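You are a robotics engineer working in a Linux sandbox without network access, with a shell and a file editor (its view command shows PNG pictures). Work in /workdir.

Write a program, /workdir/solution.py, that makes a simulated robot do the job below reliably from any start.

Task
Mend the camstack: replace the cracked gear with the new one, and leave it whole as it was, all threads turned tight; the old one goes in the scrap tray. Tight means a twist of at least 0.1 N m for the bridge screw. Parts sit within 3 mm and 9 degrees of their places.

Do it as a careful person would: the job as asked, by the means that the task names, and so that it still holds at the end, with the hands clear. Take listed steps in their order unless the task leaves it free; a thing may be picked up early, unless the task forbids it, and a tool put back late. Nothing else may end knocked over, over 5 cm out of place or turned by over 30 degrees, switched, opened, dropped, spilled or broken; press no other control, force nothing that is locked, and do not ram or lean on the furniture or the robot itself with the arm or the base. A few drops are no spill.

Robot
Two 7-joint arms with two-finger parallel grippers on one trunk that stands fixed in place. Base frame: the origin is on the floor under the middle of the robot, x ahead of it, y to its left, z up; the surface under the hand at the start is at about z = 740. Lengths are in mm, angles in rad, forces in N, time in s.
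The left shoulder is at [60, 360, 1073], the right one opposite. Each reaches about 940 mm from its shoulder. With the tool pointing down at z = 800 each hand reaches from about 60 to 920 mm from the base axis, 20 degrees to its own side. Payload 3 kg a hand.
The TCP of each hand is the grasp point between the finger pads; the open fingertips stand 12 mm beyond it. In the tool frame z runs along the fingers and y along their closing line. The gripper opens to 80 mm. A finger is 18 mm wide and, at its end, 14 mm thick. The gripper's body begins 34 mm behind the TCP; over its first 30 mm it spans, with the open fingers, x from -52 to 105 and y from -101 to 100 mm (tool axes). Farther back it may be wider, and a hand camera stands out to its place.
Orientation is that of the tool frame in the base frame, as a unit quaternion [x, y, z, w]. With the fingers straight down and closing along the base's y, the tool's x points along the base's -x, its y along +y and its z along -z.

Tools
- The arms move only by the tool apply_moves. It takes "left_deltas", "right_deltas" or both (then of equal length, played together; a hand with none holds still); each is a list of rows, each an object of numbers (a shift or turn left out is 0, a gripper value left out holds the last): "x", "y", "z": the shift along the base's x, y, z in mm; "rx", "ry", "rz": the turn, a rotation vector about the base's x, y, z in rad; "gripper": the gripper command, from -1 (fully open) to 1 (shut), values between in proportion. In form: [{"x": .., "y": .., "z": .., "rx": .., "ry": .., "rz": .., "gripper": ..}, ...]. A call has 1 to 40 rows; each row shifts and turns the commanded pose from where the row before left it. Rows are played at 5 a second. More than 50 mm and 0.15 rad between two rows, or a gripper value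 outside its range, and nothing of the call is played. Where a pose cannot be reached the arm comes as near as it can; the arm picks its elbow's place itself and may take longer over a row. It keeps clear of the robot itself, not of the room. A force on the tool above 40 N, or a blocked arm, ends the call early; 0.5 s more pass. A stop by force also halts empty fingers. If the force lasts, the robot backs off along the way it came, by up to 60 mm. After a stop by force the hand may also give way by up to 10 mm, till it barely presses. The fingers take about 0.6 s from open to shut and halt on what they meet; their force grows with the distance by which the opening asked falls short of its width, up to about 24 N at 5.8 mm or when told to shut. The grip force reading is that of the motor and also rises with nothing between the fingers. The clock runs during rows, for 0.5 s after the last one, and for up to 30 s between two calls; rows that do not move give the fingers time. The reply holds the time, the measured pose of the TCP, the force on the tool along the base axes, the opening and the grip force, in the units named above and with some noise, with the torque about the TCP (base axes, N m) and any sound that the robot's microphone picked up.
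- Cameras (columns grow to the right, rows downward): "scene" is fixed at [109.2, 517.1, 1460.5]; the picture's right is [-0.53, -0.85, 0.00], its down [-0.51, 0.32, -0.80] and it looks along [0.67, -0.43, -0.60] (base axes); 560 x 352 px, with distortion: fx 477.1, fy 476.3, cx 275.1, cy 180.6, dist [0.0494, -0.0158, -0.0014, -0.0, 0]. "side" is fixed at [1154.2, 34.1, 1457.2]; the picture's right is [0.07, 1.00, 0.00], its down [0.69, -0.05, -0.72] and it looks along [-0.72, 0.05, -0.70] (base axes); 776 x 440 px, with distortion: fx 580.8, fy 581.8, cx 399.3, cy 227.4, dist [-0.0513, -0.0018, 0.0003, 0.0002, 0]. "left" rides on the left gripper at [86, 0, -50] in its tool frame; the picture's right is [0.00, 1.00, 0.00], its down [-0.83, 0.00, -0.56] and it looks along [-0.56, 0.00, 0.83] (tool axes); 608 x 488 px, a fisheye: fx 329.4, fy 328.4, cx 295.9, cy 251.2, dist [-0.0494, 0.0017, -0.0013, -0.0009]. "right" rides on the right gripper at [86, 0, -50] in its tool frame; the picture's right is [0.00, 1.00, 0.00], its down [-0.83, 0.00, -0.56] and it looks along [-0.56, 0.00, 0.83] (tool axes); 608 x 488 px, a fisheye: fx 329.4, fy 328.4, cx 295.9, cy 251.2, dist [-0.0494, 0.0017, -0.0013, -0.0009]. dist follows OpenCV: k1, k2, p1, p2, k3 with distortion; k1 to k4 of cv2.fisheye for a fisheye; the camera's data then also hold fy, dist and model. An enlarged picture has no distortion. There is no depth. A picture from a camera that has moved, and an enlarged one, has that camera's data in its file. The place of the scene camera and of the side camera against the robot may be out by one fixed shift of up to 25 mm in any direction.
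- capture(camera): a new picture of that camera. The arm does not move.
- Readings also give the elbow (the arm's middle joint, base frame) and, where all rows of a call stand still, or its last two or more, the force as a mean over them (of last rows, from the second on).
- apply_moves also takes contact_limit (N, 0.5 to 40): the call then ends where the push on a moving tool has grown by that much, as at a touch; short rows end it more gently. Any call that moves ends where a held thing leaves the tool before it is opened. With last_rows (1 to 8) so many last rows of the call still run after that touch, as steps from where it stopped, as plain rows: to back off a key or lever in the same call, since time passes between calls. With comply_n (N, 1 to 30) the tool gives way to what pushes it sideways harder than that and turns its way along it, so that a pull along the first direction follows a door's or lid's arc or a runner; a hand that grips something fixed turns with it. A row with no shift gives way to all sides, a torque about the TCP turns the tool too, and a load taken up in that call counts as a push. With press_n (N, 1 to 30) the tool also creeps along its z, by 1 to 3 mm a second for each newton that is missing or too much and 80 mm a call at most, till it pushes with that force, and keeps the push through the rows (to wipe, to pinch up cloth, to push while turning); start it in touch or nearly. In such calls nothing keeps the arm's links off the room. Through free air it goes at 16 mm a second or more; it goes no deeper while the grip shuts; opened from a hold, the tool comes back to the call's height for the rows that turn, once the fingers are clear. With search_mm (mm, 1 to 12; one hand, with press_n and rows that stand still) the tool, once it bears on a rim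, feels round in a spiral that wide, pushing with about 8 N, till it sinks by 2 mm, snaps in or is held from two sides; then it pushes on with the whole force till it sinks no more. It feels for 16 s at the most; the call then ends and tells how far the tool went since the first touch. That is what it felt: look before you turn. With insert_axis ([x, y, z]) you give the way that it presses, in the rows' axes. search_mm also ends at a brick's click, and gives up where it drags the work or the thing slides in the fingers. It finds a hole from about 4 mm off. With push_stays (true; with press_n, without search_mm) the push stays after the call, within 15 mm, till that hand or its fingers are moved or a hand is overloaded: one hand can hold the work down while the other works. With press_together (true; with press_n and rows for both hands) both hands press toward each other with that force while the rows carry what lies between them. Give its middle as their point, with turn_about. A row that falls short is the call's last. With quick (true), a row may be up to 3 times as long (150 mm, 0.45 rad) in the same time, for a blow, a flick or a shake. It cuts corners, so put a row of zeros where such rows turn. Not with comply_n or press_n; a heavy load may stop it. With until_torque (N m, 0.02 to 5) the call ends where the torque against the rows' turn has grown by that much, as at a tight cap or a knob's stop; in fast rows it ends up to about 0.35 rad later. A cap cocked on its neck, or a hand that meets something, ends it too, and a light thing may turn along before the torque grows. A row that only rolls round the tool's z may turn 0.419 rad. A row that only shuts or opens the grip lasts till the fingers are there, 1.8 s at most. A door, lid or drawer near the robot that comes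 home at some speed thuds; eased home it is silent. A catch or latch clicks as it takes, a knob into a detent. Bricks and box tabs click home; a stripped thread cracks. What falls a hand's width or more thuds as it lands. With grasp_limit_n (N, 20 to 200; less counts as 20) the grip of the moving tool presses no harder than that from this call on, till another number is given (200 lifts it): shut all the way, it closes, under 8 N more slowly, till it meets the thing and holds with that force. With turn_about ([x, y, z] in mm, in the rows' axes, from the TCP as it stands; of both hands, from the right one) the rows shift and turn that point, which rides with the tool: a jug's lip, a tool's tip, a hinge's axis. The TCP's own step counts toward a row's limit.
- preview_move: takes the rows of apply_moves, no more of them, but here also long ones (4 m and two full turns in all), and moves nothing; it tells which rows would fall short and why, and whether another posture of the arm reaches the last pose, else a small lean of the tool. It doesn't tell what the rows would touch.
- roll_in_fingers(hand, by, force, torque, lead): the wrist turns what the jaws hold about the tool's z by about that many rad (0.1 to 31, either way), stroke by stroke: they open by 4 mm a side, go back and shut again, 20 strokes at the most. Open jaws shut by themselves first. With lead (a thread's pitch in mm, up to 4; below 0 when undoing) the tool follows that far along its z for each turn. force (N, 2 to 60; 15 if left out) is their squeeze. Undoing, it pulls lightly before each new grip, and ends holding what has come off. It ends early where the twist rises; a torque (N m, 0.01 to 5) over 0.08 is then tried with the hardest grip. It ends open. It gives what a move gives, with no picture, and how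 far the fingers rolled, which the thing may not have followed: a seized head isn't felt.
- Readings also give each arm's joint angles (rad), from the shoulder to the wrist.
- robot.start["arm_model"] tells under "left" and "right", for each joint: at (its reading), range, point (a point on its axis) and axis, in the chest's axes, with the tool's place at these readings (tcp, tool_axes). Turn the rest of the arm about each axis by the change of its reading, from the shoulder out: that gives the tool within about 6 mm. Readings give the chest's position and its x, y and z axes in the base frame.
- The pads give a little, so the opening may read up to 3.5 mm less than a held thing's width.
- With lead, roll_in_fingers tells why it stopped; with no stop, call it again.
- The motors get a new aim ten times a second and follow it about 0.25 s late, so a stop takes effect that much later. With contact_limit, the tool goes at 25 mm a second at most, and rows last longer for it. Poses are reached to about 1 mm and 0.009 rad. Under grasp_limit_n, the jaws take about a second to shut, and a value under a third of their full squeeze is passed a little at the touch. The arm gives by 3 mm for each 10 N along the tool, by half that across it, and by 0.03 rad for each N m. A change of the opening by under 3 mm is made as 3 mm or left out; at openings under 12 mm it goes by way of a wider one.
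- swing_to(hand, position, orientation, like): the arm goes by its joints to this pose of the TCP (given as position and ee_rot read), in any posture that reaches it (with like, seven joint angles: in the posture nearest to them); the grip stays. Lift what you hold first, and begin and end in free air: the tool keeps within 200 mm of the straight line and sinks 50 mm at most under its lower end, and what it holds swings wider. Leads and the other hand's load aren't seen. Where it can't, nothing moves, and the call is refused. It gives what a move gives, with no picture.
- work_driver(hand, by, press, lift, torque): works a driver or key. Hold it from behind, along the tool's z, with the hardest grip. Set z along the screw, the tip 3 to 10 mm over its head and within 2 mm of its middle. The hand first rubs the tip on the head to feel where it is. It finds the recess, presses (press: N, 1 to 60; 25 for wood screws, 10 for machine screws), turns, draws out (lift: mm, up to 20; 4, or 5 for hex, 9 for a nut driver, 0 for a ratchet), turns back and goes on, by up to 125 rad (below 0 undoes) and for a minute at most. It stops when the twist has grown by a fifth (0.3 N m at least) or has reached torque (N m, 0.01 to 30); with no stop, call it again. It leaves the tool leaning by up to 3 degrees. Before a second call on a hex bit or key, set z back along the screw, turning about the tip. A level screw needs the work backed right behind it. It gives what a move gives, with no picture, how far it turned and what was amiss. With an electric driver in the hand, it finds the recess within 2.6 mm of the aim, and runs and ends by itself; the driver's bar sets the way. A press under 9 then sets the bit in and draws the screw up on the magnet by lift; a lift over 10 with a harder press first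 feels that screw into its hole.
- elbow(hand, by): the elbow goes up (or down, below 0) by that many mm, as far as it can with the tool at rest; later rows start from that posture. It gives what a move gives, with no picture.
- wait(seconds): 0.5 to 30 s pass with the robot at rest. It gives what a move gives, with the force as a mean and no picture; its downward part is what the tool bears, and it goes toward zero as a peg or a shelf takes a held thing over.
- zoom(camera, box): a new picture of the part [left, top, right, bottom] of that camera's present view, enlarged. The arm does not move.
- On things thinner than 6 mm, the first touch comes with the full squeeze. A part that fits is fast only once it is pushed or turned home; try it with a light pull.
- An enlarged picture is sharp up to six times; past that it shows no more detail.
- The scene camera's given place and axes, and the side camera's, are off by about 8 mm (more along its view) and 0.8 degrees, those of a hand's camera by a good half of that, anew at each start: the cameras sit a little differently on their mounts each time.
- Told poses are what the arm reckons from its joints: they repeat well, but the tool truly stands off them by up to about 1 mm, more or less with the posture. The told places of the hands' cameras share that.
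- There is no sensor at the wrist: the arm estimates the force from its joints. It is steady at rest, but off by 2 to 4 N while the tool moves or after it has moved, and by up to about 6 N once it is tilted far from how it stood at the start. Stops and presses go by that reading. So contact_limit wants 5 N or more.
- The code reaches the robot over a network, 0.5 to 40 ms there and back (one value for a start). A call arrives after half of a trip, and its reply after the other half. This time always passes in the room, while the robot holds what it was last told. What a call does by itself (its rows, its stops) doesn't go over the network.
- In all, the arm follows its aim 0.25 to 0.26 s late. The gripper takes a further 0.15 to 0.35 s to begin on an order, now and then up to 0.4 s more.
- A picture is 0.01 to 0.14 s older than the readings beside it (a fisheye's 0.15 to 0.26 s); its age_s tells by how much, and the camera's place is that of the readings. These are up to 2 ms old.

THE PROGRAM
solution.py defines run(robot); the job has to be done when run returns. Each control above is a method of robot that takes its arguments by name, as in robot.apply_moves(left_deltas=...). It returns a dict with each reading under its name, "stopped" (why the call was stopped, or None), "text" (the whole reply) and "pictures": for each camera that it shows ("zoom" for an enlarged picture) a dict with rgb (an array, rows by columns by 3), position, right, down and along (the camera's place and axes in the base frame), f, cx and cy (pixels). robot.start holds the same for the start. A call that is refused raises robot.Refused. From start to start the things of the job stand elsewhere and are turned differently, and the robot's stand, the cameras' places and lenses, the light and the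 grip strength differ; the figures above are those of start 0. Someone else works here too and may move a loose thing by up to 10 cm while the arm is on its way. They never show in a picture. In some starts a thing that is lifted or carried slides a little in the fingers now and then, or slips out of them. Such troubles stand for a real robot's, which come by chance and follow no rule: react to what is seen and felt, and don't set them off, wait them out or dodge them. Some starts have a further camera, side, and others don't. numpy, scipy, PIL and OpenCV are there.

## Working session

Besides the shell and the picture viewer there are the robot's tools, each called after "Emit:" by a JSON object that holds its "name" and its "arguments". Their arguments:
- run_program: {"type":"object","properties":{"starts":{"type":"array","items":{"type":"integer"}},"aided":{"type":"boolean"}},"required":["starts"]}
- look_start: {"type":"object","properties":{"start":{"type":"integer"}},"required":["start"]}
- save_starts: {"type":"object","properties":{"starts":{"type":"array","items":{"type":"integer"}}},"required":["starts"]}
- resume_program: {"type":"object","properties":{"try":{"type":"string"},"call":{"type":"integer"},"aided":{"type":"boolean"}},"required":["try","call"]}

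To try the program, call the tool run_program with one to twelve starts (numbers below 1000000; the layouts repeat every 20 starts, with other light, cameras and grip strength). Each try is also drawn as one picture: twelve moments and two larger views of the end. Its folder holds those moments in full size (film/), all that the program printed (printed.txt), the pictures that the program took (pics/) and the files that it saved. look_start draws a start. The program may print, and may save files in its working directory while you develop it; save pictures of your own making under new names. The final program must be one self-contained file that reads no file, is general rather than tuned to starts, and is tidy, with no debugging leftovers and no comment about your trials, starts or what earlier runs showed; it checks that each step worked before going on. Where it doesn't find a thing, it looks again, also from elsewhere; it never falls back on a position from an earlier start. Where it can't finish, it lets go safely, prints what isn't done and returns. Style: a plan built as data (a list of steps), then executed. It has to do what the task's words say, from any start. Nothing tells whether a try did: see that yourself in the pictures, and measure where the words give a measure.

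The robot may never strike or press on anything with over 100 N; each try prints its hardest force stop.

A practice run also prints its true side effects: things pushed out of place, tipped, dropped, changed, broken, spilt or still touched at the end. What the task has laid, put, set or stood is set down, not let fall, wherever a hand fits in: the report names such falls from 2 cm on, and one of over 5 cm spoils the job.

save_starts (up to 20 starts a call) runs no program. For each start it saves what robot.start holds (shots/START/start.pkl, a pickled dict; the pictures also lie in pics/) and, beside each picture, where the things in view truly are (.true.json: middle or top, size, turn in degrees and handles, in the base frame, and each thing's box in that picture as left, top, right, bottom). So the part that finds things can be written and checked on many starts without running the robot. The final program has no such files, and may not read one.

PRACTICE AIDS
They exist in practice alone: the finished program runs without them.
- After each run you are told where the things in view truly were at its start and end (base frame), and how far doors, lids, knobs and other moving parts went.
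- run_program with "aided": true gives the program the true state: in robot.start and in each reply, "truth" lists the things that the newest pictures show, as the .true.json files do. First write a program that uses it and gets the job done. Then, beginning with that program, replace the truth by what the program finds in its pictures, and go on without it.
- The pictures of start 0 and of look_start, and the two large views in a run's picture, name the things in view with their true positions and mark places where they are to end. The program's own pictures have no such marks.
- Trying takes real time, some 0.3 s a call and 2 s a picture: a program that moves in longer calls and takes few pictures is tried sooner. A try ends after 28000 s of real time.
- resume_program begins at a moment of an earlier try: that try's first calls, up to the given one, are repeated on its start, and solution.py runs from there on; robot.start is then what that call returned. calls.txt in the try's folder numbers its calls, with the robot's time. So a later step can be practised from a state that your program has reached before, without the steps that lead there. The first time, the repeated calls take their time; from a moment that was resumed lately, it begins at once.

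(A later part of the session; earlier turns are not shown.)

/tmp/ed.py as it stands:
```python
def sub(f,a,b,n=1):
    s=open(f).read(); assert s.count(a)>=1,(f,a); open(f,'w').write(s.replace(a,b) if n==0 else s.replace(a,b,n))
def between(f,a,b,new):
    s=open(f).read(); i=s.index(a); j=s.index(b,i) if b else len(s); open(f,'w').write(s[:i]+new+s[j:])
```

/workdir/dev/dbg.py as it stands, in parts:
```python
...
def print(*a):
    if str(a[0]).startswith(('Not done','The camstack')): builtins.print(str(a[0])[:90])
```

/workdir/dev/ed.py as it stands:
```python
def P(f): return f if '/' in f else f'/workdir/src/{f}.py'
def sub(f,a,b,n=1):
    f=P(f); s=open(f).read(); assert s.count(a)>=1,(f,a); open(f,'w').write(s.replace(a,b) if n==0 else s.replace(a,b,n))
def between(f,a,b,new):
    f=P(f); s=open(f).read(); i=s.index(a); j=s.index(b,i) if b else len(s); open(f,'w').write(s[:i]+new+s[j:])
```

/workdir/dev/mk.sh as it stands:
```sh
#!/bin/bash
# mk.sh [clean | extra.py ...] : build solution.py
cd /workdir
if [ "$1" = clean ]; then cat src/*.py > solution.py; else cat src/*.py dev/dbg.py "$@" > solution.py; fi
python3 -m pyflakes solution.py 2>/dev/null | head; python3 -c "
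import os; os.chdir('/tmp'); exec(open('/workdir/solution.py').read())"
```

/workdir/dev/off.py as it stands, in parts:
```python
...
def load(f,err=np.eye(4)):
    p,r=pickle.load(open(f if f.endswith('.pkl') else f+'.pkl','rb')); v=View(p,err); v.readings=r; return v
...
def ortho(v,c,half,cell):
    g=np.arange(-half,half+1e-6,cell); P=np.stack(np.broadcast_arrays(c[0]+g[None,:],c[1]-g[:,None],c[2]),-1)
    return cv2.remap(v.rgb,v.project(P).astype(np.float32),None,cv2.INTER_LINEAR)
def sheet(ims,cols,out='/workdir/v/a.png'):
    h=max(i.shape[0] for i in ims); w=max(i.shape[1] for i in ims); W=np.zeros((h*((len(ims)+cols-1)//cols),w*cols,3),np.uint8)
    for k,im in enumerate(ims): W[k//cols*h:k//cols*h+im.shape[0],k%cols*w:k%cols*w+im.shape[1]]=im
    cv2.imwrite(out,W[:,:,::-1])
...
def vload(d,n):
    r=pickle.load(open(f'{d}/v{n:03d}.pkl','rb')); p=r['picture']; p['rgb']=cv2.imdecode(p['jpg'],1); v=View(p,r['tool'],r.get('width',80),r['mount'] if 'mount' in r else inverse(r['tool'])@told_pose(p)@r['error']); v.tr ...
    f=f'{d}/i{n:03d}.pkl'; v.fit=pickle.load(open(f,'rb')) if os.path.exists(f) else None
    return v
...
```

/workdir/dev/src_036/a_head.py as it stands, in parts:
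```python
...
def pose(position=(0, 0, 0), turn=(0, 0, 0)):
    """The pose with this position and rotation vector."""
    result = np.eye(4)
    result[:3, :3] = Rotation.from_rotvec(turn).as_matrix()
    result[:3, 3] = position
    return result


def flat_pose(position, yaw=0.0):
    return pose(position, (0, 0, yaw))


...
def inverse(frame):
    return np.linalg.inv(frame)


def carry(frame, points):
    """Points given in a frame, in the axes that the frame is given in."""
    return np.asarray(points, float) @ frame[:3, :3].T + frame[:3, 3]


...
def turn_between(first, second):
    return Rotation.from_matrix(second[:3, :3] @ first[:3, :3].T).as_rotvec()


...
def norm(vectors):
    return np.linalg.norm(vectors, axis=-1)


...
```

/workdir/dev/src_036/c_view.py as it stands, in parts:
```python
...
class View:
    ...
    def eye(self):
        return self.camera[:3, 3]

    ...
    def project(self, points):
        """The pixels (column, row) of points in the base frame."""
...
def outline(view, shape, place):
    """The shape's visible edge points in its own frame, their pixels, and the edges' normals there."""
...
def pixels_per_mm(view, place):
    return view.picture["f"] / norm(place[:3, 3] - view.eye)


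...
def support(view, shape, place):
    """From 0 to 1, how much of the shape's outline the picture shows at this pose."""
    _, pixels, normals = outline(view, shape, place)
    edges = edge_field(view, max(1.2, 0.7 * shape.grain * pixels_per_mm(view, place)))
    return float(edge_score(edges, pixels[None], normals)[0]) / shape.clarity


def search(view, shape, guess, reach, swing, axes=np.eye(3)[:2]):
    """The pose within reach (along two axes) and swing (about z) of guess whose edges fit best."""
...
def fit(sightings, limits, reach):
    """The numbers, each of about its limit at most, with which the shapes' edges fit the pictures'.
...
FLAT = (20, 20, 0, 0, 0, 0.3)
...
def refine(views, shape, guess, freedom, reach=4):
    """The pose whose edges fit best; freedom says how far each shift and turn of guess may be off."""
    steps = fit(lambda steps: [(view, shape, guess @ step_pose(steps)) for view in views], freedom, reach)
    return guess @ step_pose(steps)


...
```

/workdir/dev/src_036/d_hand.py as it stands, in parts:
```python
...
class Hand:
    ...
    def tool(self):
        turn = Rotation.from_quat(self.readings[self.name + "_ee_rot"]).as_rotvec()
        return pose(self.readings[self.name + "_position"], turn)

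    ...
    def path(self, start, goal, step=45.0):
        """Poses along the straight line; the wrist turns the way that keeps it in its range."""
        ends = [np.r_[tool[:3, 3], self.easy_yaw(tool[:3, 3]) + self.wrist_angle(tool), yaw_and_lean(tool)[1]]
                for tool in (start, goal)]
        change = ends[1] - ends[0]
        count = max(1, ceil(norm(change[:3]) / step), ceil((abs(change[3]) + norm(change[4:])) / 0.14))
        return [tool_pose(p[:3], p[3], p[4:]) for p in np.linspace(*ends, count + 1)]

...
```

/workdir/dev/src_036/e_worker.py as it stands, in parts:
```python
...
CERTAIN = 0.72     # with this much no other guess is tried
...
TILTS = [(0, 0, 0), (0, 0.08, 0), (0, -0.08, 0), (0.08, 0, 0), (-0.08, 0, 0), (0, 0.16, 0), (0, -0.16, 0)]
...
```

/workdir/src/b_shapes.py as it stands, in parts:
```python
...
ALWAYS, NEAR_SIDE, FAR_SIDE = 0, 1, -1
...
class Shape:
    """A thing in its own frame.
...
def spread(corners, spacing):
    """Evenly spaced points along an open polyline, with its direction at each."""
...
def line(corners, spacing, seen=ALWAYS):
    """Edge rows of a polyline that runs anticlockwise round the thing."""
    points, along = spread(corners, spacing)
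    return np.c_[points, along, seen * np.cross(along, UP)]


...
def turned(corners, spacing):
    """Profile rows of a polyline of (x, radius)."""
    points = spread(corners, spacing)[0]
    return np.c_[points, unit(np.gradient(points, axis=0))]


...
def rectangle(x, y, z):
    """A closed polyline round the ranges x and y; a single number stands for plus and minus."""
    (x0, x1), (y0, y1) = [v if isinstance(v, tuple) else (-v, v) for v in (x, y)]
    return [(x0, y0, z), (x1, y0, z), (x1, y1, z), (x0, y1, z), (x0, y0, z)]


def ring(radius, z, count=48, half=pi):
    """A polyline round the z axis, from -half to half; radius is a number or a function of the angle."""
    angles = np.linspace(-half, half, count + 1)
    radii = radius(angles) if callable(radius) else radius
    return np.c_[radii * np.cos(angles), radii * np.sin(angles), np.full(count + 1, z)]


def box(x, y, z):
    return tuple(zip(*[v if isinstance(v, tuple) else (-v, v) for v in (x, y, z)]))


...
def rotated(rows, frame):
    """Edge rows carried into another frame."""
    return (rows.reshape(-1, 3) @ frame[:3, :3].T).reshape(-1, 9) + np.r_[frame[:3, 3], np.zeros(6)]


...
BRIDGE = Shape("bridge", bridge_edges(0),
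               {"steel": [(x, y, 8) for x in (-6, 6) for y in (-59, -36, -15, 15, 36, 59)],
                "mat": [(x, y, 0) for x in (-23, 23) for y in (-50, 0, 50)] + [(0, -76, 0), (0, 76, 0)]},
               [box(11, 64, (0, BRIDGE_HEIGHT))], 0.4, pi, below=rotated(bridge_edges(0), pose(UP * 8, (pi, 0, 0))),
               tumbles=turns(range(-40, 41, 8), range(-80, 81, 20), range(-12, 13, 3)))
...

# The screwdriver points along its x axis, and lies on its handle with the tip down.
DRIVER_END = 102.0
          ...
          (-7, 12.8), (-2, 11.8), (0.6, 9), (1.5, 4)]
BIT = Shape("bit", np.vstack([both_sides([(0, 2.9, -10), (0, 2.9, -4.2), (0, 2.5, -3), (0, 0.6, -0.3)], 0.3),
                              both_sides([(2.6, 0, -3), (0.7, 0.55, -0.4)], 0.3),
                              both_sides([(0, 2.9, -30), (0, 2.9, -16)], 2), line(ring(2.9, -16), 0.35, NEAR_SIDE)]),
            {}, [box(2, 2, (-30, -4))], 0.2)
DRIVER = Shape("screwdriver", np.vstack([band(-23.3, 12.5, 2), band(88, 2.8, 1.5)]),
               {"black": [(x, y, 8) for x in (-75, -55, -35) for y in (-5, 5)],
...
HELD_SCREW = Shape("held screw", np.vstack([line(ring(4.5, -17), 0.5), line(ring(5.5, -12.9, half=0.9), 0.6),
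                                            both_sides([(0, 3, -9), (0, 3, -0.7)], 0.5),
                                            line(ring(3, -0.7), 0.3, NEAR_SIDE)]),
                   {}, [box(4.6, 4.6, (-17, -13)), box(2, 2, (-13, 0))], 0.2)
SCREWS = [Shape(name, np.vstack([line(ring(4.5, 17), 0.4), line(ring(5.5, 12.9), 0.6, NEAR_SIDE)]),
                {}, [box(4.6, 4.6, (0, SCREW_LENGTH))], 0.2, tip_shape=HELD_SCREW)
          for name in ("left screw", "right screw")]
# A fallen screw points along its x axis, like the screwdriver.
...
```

```bash
cd /workdir; cat > /tmp/e.py <<'E'
exec(open('/workdir/dev/ed.py').read())
between('b_shapes','BIT = Shape("bit"','DRIVER = Shape(','''BIT = Shape("bit", np.vstack([*[wing_face(yaw, side) for yaw in np.arange(4) * pi / 2 for side in (1, -1)],
                              line(ring(2.9, -16), 0.35, NEAR_SIDE)]),
            {}, [box(3.6, 1.25, (-17, -2.5)), box(1.25, 3.6, (-17, -2.5))], 0.2, pi / 2,
            profile=turned([(-30, 2.9), (-16, 2.9)], 2), spindle=pose(turn=(0, -pi / 2, 0)))
''')
sub('b_shapes','''# The screwdriver points along its x axis''','''
def wing_face(yaw, side):
    """Edge rows of one face of one of the four wings of a cross bit, whose tip is the origin."""
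    points, along = spread([(2.9, 0, -10), (2.9, 0, -4.2), (2.5, 0, -3), (0.75, 0.75 * side, -2.5)], 0.3)
    return rotated(np.c_[points, along, 0 * points + (0.2, side, 0)], flat_pose((0, 0, 0), yaw))


# The screwdriver points along its x axis''')
E
python3 /tmp/e.py; dev/mk.sh
cat > /tmp/t.py <<'E'
exec(open('/workdir/dev/off.py').read())
def views(name,runs='036'):
    for f in sorted(glob.glob(f'runs/{runs}_start*/i*.pkl')):
        if pickle.load(open(f,'rb'))['shape'] in name: yield f.split('start')[1][:2]+':'+f[-7:-4],vload(os.path.dirname(f),int(f[-7:-4]))
def insp(v,shape,guesses,reach,swing,axes,freedom):
    found,least=None,0
    for k,guess in enumerate(guesses):
        place=refine([v],shape,search(v,shape,guess,reach,swing,axes),freedom); s=support(v,shape,place)
        if s>least: found,least=(place,s,k),s+.02
        if s>CERTAIN: break
    return found
if sys.argv[1]=='bit':
  for n,v in views(['bit']):
    t=v.tool; b=carry(inverse(t),v.fit['guess'][:3,3])
    p,s,k=insp(v,BIT,[t@pose(turn=x)@pose(b) for x in TILTS],8,pi/4,t[:3,:2].T,(2,2,0,.1,.1,.3)); d=(inverse(t)@(p-v.fit['place']))[:3,3]
    if s<.7 or norm(d)>.3: print(n,'%.2f'%s,k,d,carry(inverse(t),p[:3,3]),np.degrees(turn_between(np.eye(4),inverse(t)@p)).round(1),flush=True)
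else:
  T=[]
  for n,v in views(['held screw']):
    t=v.tool; b=carry(inverse(t),v.fit['guess'][:3,3])
    p,s,k=insp(v,HELD_SCREW,[t@pose(turn=2*np.array(x))@pose(b) for x in TILTS],8,0,t[:3,:2].T,(2,2,0,.1,.1,0)); d=(inverse(t)@(p-v.fit['place']))[:3,3]
    r=np.degrees(turn_between(np.eye(4),inverse(t)@p)).round(1); T.append(r)
    if s<.66 or norm(d)>.3 or norm(r)>4: print(n,'%.2f'%s,k,d,carry(inverse(t),p[:3,3]),r,flush=True)
  print(np.percentile(T,[5,50,85],axis=0))
E
(timeout 500 python3 /tmp/t.py bit > /tmp/o1 &  timeout 500 python3 /tmp/t.py s > /tmp/o2; wait); cat /tmp/o1; echo; cat /tmp/o2
```

```text
60:020 0.79 0 [ 0.44 -0.39  0.  ] [  2.86  -1.09 170.  ] [  0.9   1.3 -11.1]
62:020 0.54 0 [-6.89 -0.43 -0.  ] [ -6.07  -1.76 169.99] [ 0.4 -0.5 10.9]
63:021 0.68 0 [-0.24  0.19 -0.  ] [  0.77   0.85 169.7 ] [ -0.3  -0.  -14.5]
63:108 0.61 0 [-7.39 -0.31 -0.  ] [ -7.86  -0.04 170.  ] [-0.2  0.4 -9.9]
64:020 0.71 0 [-0.44  0.3  -0.  ] [  1.79   1.45 170.  ] [ -0.5  -0.4 -15.6]
66:026 0.76 0 [ 4.35  0.43 -0.  ] [  1.92  -0.5  170.  ] [ 0.7  0.4 41.1]
66:027 0.81 0 [23.74  0.17  2.59] [  2.09  -0.86 169.6 ] [  1.1   0.9 -43.4]
66:029 0.62 5 [3.6  0.03 0.13] [  2.93  -0.51 168.31] [ 3.1  5.7 40.9]
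66:030 0.74 5 [21.84 -6.93  1.39] [  2.76  -0.54 168.4 ] [ 2.3  4.2 41.9]
66:031 0.62 5 [ 3.87  0.15 -0.06] [  4.71  -0.58 164.62] [ 3.2  8.4 40.6]
66:033 0.83 0 [-0.4   0.48  0.51] [  4.59  -0.43 164.69] [-0.   0.3 41.1]
66:034 0.83 0 [ 3.51 -0.14  0.  ] [  2.92  -0.83 169.41] [  0.1   0.8 -40.9]
66:036 0.82 0 [4.53 0.54 0.  ] [  3.14  -0.85 169.41] [ 0.1  0.9 41.6]
66:037 0.78 0 [-0.29 -0.42  0.35] [  3.22  -1.04 169.3 ] [ 1.1  0.4 42.3]
66:039 0.76 0 [ 3.49  0.02 -0.  ] [  3.46  -0.81 168.96] [ 0.8  0.7 42.2]
67:020 0.76 0 [-0.32  0.37  0.  ] [  1.22  -0.66 170.  ] [  0.2  -0.1 -18.6]
67:021 0.70 0 [-0.26  0.28 -0.  ] [  1.32  -0.63 169.6 ] [  0.3   0.7 -18.7]
68:023 0.74 0 [-0.39  0.34 -0.  ] [  1.39   2.26 170.  ] [ -1.1  -0.7 -17.3]
68:092 0.64 0 [-0.01  0.03 -0.  ] [  0.39   0.28 170.  ] [  0.4   0.3 -10.7]
69:106 0.69 0 [-0.48  0.35  0.  ] [ -1.74   0.57 169.99] [ -0.   -1.2 -19.2]
71:020 0.60 2 [-19.77  -0.2   -0.57] [-21.08  -0.84 169.43] [ 0.1 -3.5 13.1]

61:032 0.70 0 [-0.39 -0.01 -0.06] [-0.6   0.28 23.5 ] [-0.9 -2.   0. ]
61:037 0.70 0 [-0.41 -0.   -0.  ] [-0.9  0.1 23.5] [-0.3 -2.4 -0. ]
61:102 0.64 0 [0.02 0.   0.  ] [-1.17  0.15 23.5 ] [-0.4 -1.  -0. ]
63:052 0.68 0 [-0.74  0.04 -0.12] [-2.12  0.11 23.82] [-0.1 -0.9  0. ]
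64:032 0.71 0 [-0.62  0.01 -0.03] [-1.2   0.25 23.5 ] [-0.1 -2.   0. ]
65:033 0.70 0 [-0.57  0.02 -0.11] [-1.76  0.21 24.  ] [-0.2 -1.7 -0. ]
65:038 0.71 0 [-0.71  0.    0.06] [-0.6   0.05 24.7 ] [ 0.4 -1.4 -0. ]
65:081 0.66 0 [-0.03 -0.   -0.09] [-0.27  0.27 23.  ] [-0.5  0.2 -0. ]
66:046 0.69 0 [-0.71  0.   -0.06] [-0.98  0.31 23.6 ] [ 0.2 -2.2 -0. ]
69:048 0.64 0 [ 0.55 -0.03  0.05] [ 1.01  0.08 23.5 ] [-0.1 -1.2  0. ]
69:049 0.71 0 [-0.87  0.07  0.  ] [-1.04  0.17 24.8 ] [ 0.1 -1.5 -0. ]
70:036 0.65 0 [0.01 0.01 0.  ] [-0.03  0.26 23.5 ] [ 0.  -2.4 -0. ]
70:037 0.66 0 [-0.83 -0.02  0.01] [-1.27  0.23 24.6 ] [ 0.2 -1.4  0. ]
71:032 0.61 0 [ 0.46 -0.01  0.05] [ 0.46  0.27 23.5 ] [-0.2 -2.2 -0. ]
71:038 0.71 0 [-0.8   0.02 -0.03] [-1.85  0.15 24.3 ] [ 0.4 -1.9 -0. ]
71:082 0.67 3 [ 0.59 -0.58 -0.26] [ 1.24 -2.57 22.12] [11.   2.1  0.2]
71:083 0.73 3 [ 0.48 -0.67 -0.27] [ 1.23 -2.56 22.12] [11.1  2.   0.2]
71:084 0.73 3 [ 0.74 -0.64 -0.27] [ 1.23 -2.56 22.12] [11.1  2.   0.2]
71:085 0.61 3 [ 0.43 -1.88 -0.4 ] [ 1.74 -2.56 21.76] [11.   2.   0.2]
71:091 0.65 3 [ 0.13 -0.18 -0.28] [ 0.5  -2.34 21.74] [10.4 -1.7 -0.1]
71:092 0.60 3 [ 0.38 -0.26 -0.41] [ 0.51 -2.24 21.74] [10.2 -1.7 -0.1]
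71:094 0.63 3 [ 0.42 -0.24 -0.41] [ 0.47 -2.29 21.73] [10.3 -1.8 -0.1]
71:095 0.62 3 [ 0.33 -0.29 -0.4 ] [ 0.3  -2.15 21.87] [ 9.9 -1.9 -0.2]
71:097 0.64 3 [ 0.37 -0.33 -0.41] [ 0.28 -2.25 21.85] [10.1 -1.9 -0.2]
71:098 0.57 3 [ 0.27 -0.3  -0.34] [ 0.22 -2.19 21.92] [ 9.9 -2.  -0.2]
[[-0.61 -2.41 -0.1 ]
 [ 0.1  -1.    0.  ]
 [ 1.73  0.5   0.  ]]
```

```bash
cd /workdir; cat > /tmp/u.py <<'E'
import sys; sys.argv=['',''] 
exec(open('/tmp/t.py').read().split("if sys.argv[1]")[0])
ims=[]
def crop(v,S,p,c,mm,pts=True):
    c=np.int32(v.project(c)); h=int(mm*pixels_per_mm(v,p)); k=380/(2*h); o=c-h
    im=cv2.warpAffine((255*(v.rgb/255.)**.7).astype(np.uint8),np.array([[k,0,-k*o[0]],[0,k,-k*o[1]]]),(380,380),flags=cv2.INTER_CUBIC)
    if pts:
        for q in (outline(v,S,p)[1]-o)*k: cv2.circle(im,(int(q[0]*16),int(q[1]*16)),16,(255,255,0),-1,cv2.LINE_AA,4)
    return im
for a in '62:20 63:108 71:20 68:92'.split():
    s,n=a.split(':'); v=vload(f'runs/036_start{s}',int(n)); t=v.tool; b=carry(inverse(t),v.fit['guess'][:3,3])
    p,s,k=insp(v,BIT,[t@pose(turn=x)@pose(b) for x in TILTS],8,pi/4,t[:3,:2].T,(2,2,0,.1,.1,.3))
    q=refine([v],BIT,v.fit['place'],(2,2,0,.1,.1,.3)); print(a,s,support(v,BIT,q))
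    ims.append(crop(v,BIT,p,carry(v.fit['place'],(0,0,-12)),16))
for a in '69:49 70:37'.split():
    s,n=a.split(':'); v=vload(f'runs/036_start{s}',int(n)); t=v.tool; b=carry(inverse(t),v.fit['guess'][:3,3])
    p,s,k=insp(v,HELD_SCREW,[t@pose(b)],8,0,t[:3,:2].T,(2,2,0,.1,.1,0)); print(a,s,support(v,HELD_SCREW,v.fit['place']))
    for q in (p,v.fit['place']): ims.append(crop(v,HELD_SCREW,q,carry(p,(0,0,-8)),13))
sheet(ims,4)
E
timeout 200 python3 /tmp/u.py
```

```text
62:20 0.5422380870002178 0.6948364695097681
63:108 0.6097936695731222 0.5639489404003925
71:20 0.6034138139586259 0.6186594879105045
68:92 0.6431104589286601 0.640451235793578
69:49 0.7083301575363022 0.7799432760193754
70:37 0.6649936964862418 0.7597654079162705
```

View /workdir/v/a.png

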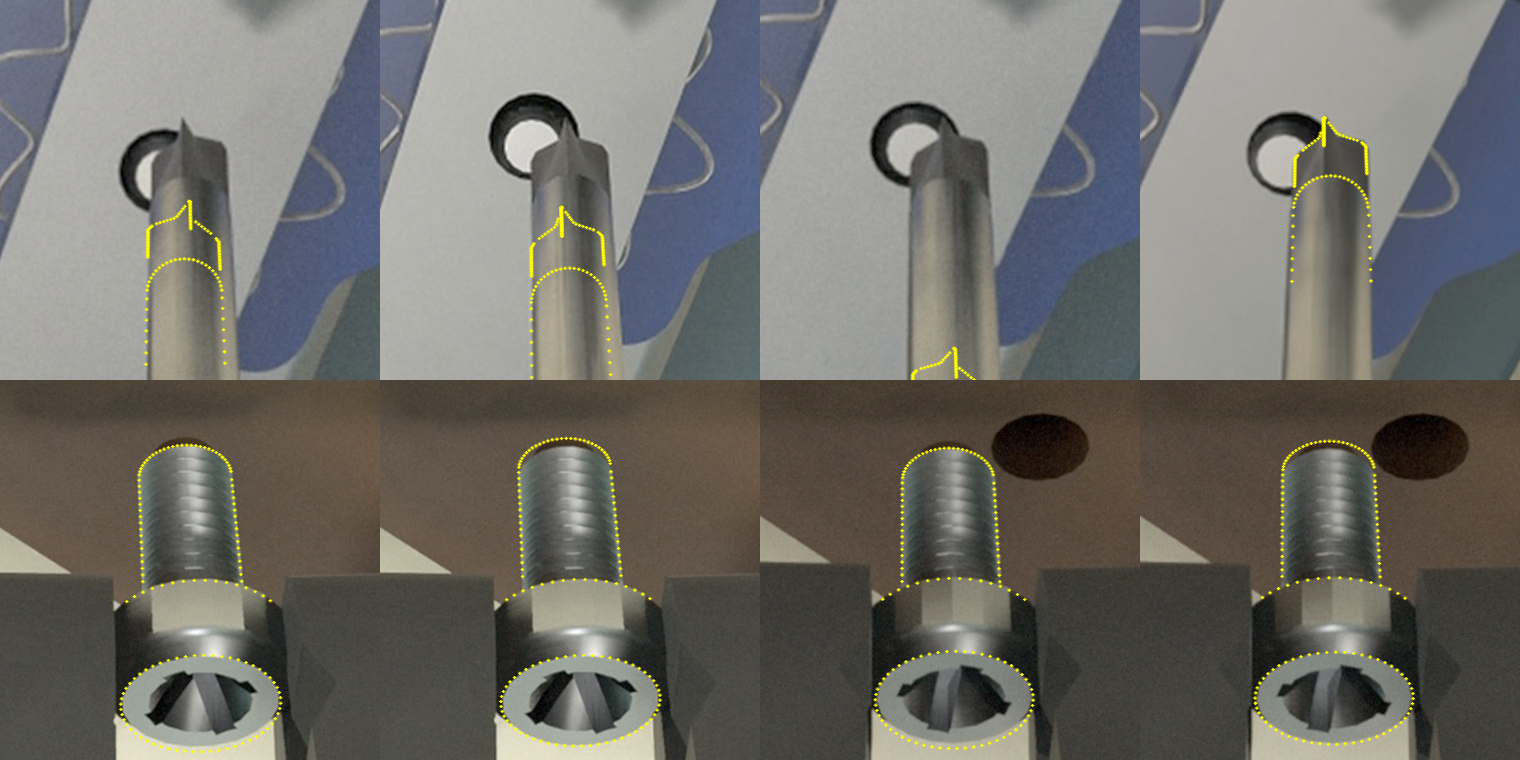

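```bash
cd /workdir; cat > /tmp/e.py <<'E'
exec(open('/workdir/dev/ed.py').read())
between('b_shapes','    points, along = spread([(2.9, 0, -10)','\n\n# The screwdriver points','''    rows = np.vstack([line([(2.9, 0, -10), (2.9, 0, -4.2), (2.5, 0, -3)], 1.2),
                      line([(2.5, 0, -3), (0.75, 0.75 * side, -2.5)], 0.13)])
    rows[:, 6:] = (0.2, side, 0)
    return rotated(rows, flat_pose((0, 0, 0), yaw))
''')
E
python3 /tmp/e.py; dev/mk.sh; sed -i "s/def views(name,runs='036')/def views(name,runs=sys.argv[-1])/; s/if s<.7 or norm(d)>.3: print(n/if s<.66 or norm(d)>.45: print(n/" /tmp/t.py
(timeout 550 python3 /tmp/t.py bit 036 > /tmp/o1 &  timeout 550 python3 /tmp/t.py bit 033 > /tmp/o2; wait); cat /tmp/o1; echo; cat /tmp/o2
```

```text
60:020 0.79 0 [ 0.44 -0.4   0.  ] [  2.86  -1.1  170.  ] [  0.9   1.3 -11.4]
63:021 0.64 0 [-0.35  0.43 -0.  ] [  0.65   1.08 169.7 ] [ -1.2  -0.7 -18.4]
63:108 0.43 0 [ 3.27 -3.71 -0.  ] [  2.8   -3.44 170.  ] [  1.8  -2.7 -11.6]
66:026 0.71 0 [ 4.39  0.07 -0.  ] [  1.96  -0.86 170.  ] [  1.    1.2 -41.4]
66:027 0.83 0 [23.71  0.16  2.59] [  2.06  -0.87 169.6 ] [  1.1   0.8 -43.2]
66:029 0.64 5 [3.43 0.09 0.23] [  2.76  -0.45 168.4 ] [ 2.4  4.5 40.9]
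66:030 0.69 5 [21.78 -6.95  1.4 ] [  2.7   -0.57 168.41] [ 2.4  3.9 42.7]
66:031 0.54 5 [ 6.28 -0.13 -0.07] [  7.13  -0.86 164.62] [ 4.6  9.7 41.8]
66:033 0.80 0 [-0.41  0.52  0.51] [  4.59  -0.4  164.69] [-0.2  0.4 41.1]
66:034 0.83 0 [3.54 0.26 0.  ] [  2.95  -0.42 169.41] [ -0.7   0.4 -49.5]
66:036 0.80 0 [4.5  0.55 0.  ] [  3.11  -0.84 169.41] [-0.   0.8 41.6]
66:037 0.81 0 [-0.33 -0.71  0.35] [  3.18  -1.34 169.3 ] [  1.3   1.2 -41.8]
66:039 0.84 0 [ 3.45 -0.03 -0.  ] [  3.42  -0.86 168.96] [ 1.   0.6 43.2]
67:020 0.73 0 [-0.29  0.43  0.  ] [  1.24  -0.59 170.  ] [ -0.    0.  -19.7]
67:099 0.60 0 [-0.29  0.3  -0.  ] [ -0.16   0.58 170.  ] [ -0.2  -0.7 -18.2]
71:020 0.56 0 [-0.05  0.24 -0.  ] [ -1.35  -0.4  170.  ] [ 0.1 -0.9 -5.1]
```

```bash
cd /workdir; cat > /tmp/u.py <<'E'
import sys; sys.argv=['','036'] 
exec(open('/tmp/t.py').read().split("if sys.argv[1]")[0])
V=list(views(['left screw','right screw']))
V=[x for x in V if x[0] in('71:107','71:110','71:111','63:038','63:039','66:100','66:101','61:090','61:091','65:040','63:054','63:035','62:091','69:094')]
print([n for n,v in V])
for grain,fr in((.2,FLAT),(.2,(20,20,0,.1,.1,0)),(.35,FLAT),(.35,(20,20,0,.1,.1,0)),(.5,FLAT)):
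    S=replace(SCREWS[0],grain=grain); out=[]
    for n,v in V:
        p,s,k=insp(v,S,[v.fit['guess']],7,0,np.eye(3)[:2],fr); d=carry(p,(0,0,17))-carry(v.fit['place'],(0,0,17))
        out.append('%.2f(%.1f)'%(s,norm(d)))
    print(grain,fr[3],*out,flush=True)
E
timeout 300 python3 /tmp/u.py
```

```text
['61:090', '61:091', '62:091', '63:035', '63:038', '63:039', '63:054', '65:040', '66:100', '66:101', '69:094', '71:107', '71:110', '71:111']
0.2 0 0.17(0.0) 0.19(0.0) 0.69(0.1) 0.66(0.0) 0.18(0.1) 0.19(0.1) 0.67(0.0) 0.65(0.0) 0.17(0.3) 0.19(0.1) 0.68(0.0) 0.41(1.0) 0.46(0.0) 0.20(0.0)
0.2 0.1 0.27(0.6) 0.35(1.0) 0.70(0.2) 0.69(0.2) 0.20(0.2) 0.35(0.9) 0.72(0.1) 0.72(0.2) 0.30(0.8) 0.35(0.8) 0.67(0.1) 0.45(0.9) 0.52(0.8) 0.35(0.8)
0.35 0 0.20(0.8) 0.07(1.1) 0.63(1.1) 0.57(1.5) 0.20(1.3) 0.25(2.1) 0.74(0.2) 0.71(0.1) 0.21(0.1) 0.02(0.9) 0.57(1.2) 0.47(0.1) 0.50(0.1) 0.23(2.2)
0.35 0.1 0.40(1.5) 0.38(2.5) 0.67(2.0) 0.69(1.3) 0.37(1.1) 0.41(2.5) 0.67(2.9) 0.66(1.5) 0.38(1.3) 0.40(1.0) 0.72(2.0) 0.56(0.8) 0.59(0.8) 0.40(2.5)Traceback (most recent call last):
  File "/tmp/u.py", line 9, in <module>
    p,s,k=insp(v,S,[v.fit['guess']],7,0,np.eye(3)[:2],fr); d=carry(p,(0,0,17))-carry(v.fit['place'],(0,0,17))
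    ^^^^^
TypeError: cannot unpack non-iterable NoneType object
```

```bash
cd /workdir; cat > /tmp/u.py <<'E'
exec(open('/workdir/dev/off.py').read())
ims=[]
for s,n in ((60,78),(60,89),(60,92),(60,5),(60,10),(66,103)):
    while n>0:
        v=vload(f'runs/036_start{s}',n)
        if v.picture.get('model')=='fisheye': break
        n-=1
    im=ortho(v,(680,0,740),625,2.5).copy()
    a=lambda x,y:(int((x-680+625)/2.5),int((625-y)/2.5))
    cv2.rectangle(im,a(330,535),a(1005,-500),(255,0,0),1); ims.append(im); print(s,n,v.tool[:3,3])
sheet(ims,3)
E
timeout 300 python3 /tmp/u.py
```

```text
60 78 [ 499.4  200.1 1049.5]
60 89 [ 499.5 -200.5 1050.7]
60 92 [ 680.5   20.  1071.3]
60 5 [ 589.8  230.  1090.3]
60 10 [ 590.9  229.2 1089.4]
66 102 [ 590.5  230.3 1090. ]
```

View /workdir/v/a.png

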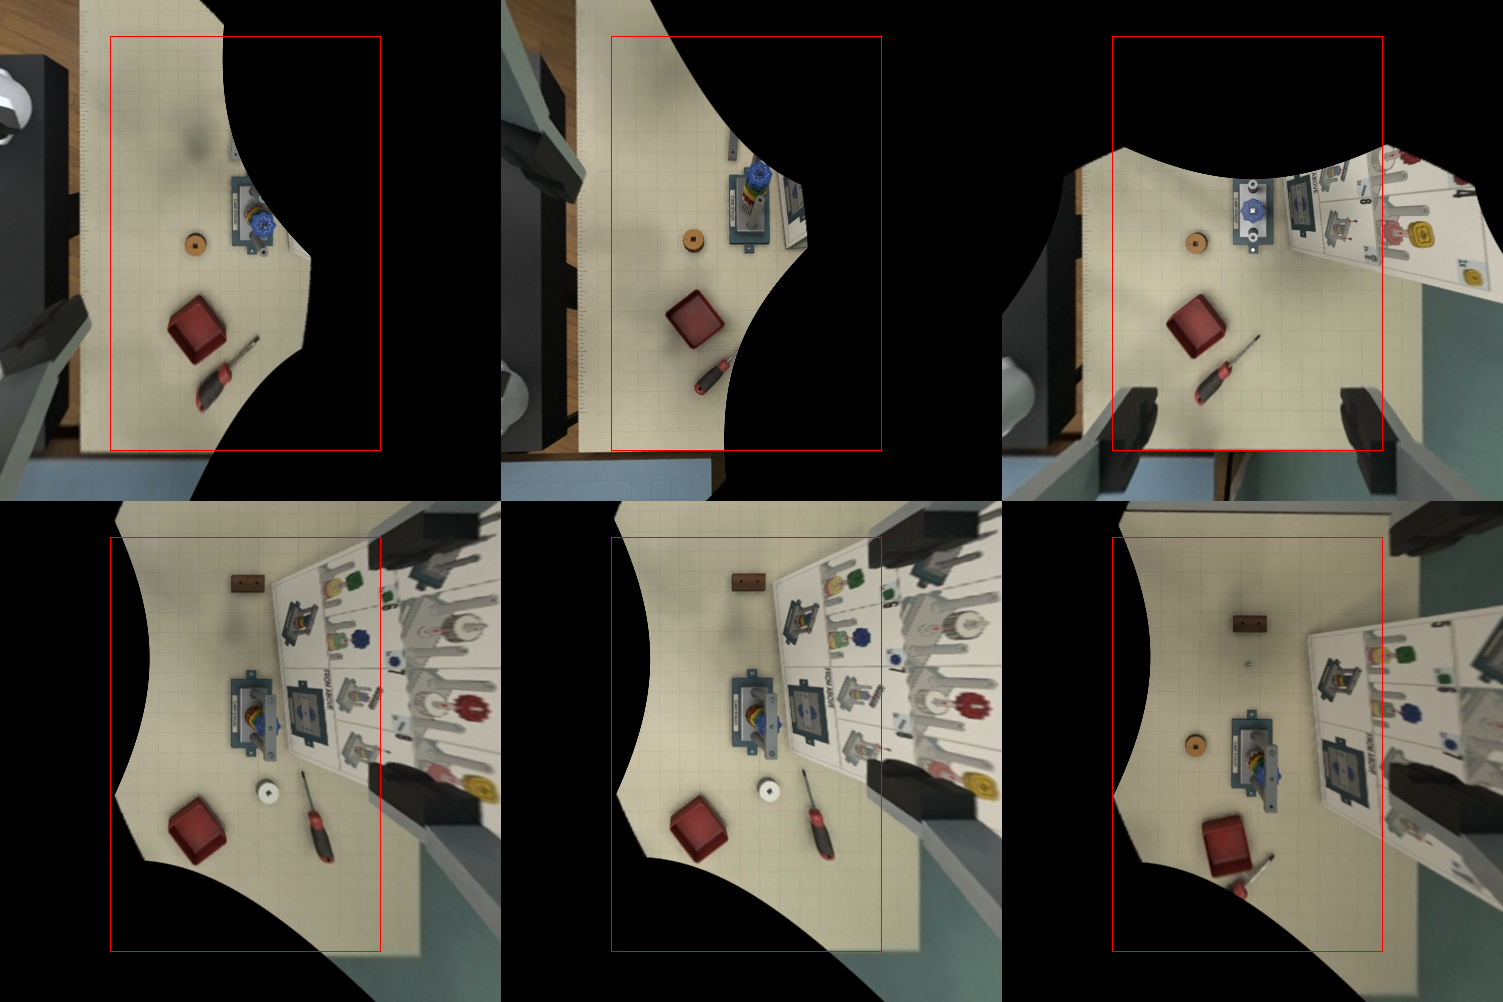

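```bash
cd /workdir; cat > /tmp/u.py <<'E'
exec(open('/workdir/dev/off.py').read())
V=[vload('runs/036_start60',77),vload('runs/036_start67',43),vload('runs/036_start71',103),vload('runs/036_start71',77)]
for r in (3,3.2,3.4,3.6,3.8,4):
    S=replace(BRIDGE,edges=np.vstack([line(ring(r,8)+(0,y,0),1) for y in(-52,52)]))
    print(r,[round(support(v,S,v.fit['place']),2) for v in V])
E
timeout 300 python3 /tmp/u.py
```

```text
3 [0.88, 0.68, 0.89, 0.79]
3.2 [0.96, 0.9, 0.97, 0.93]
3.4 [0.98, 0.96, 0.98, 0.97]
3.6 [0.98, 0.96, 0.99, 0.97]
3.8 [0.95, 0.92, 0.98, 0.92]
4 [0.83, 0.76, 0.92, 0.76]
```

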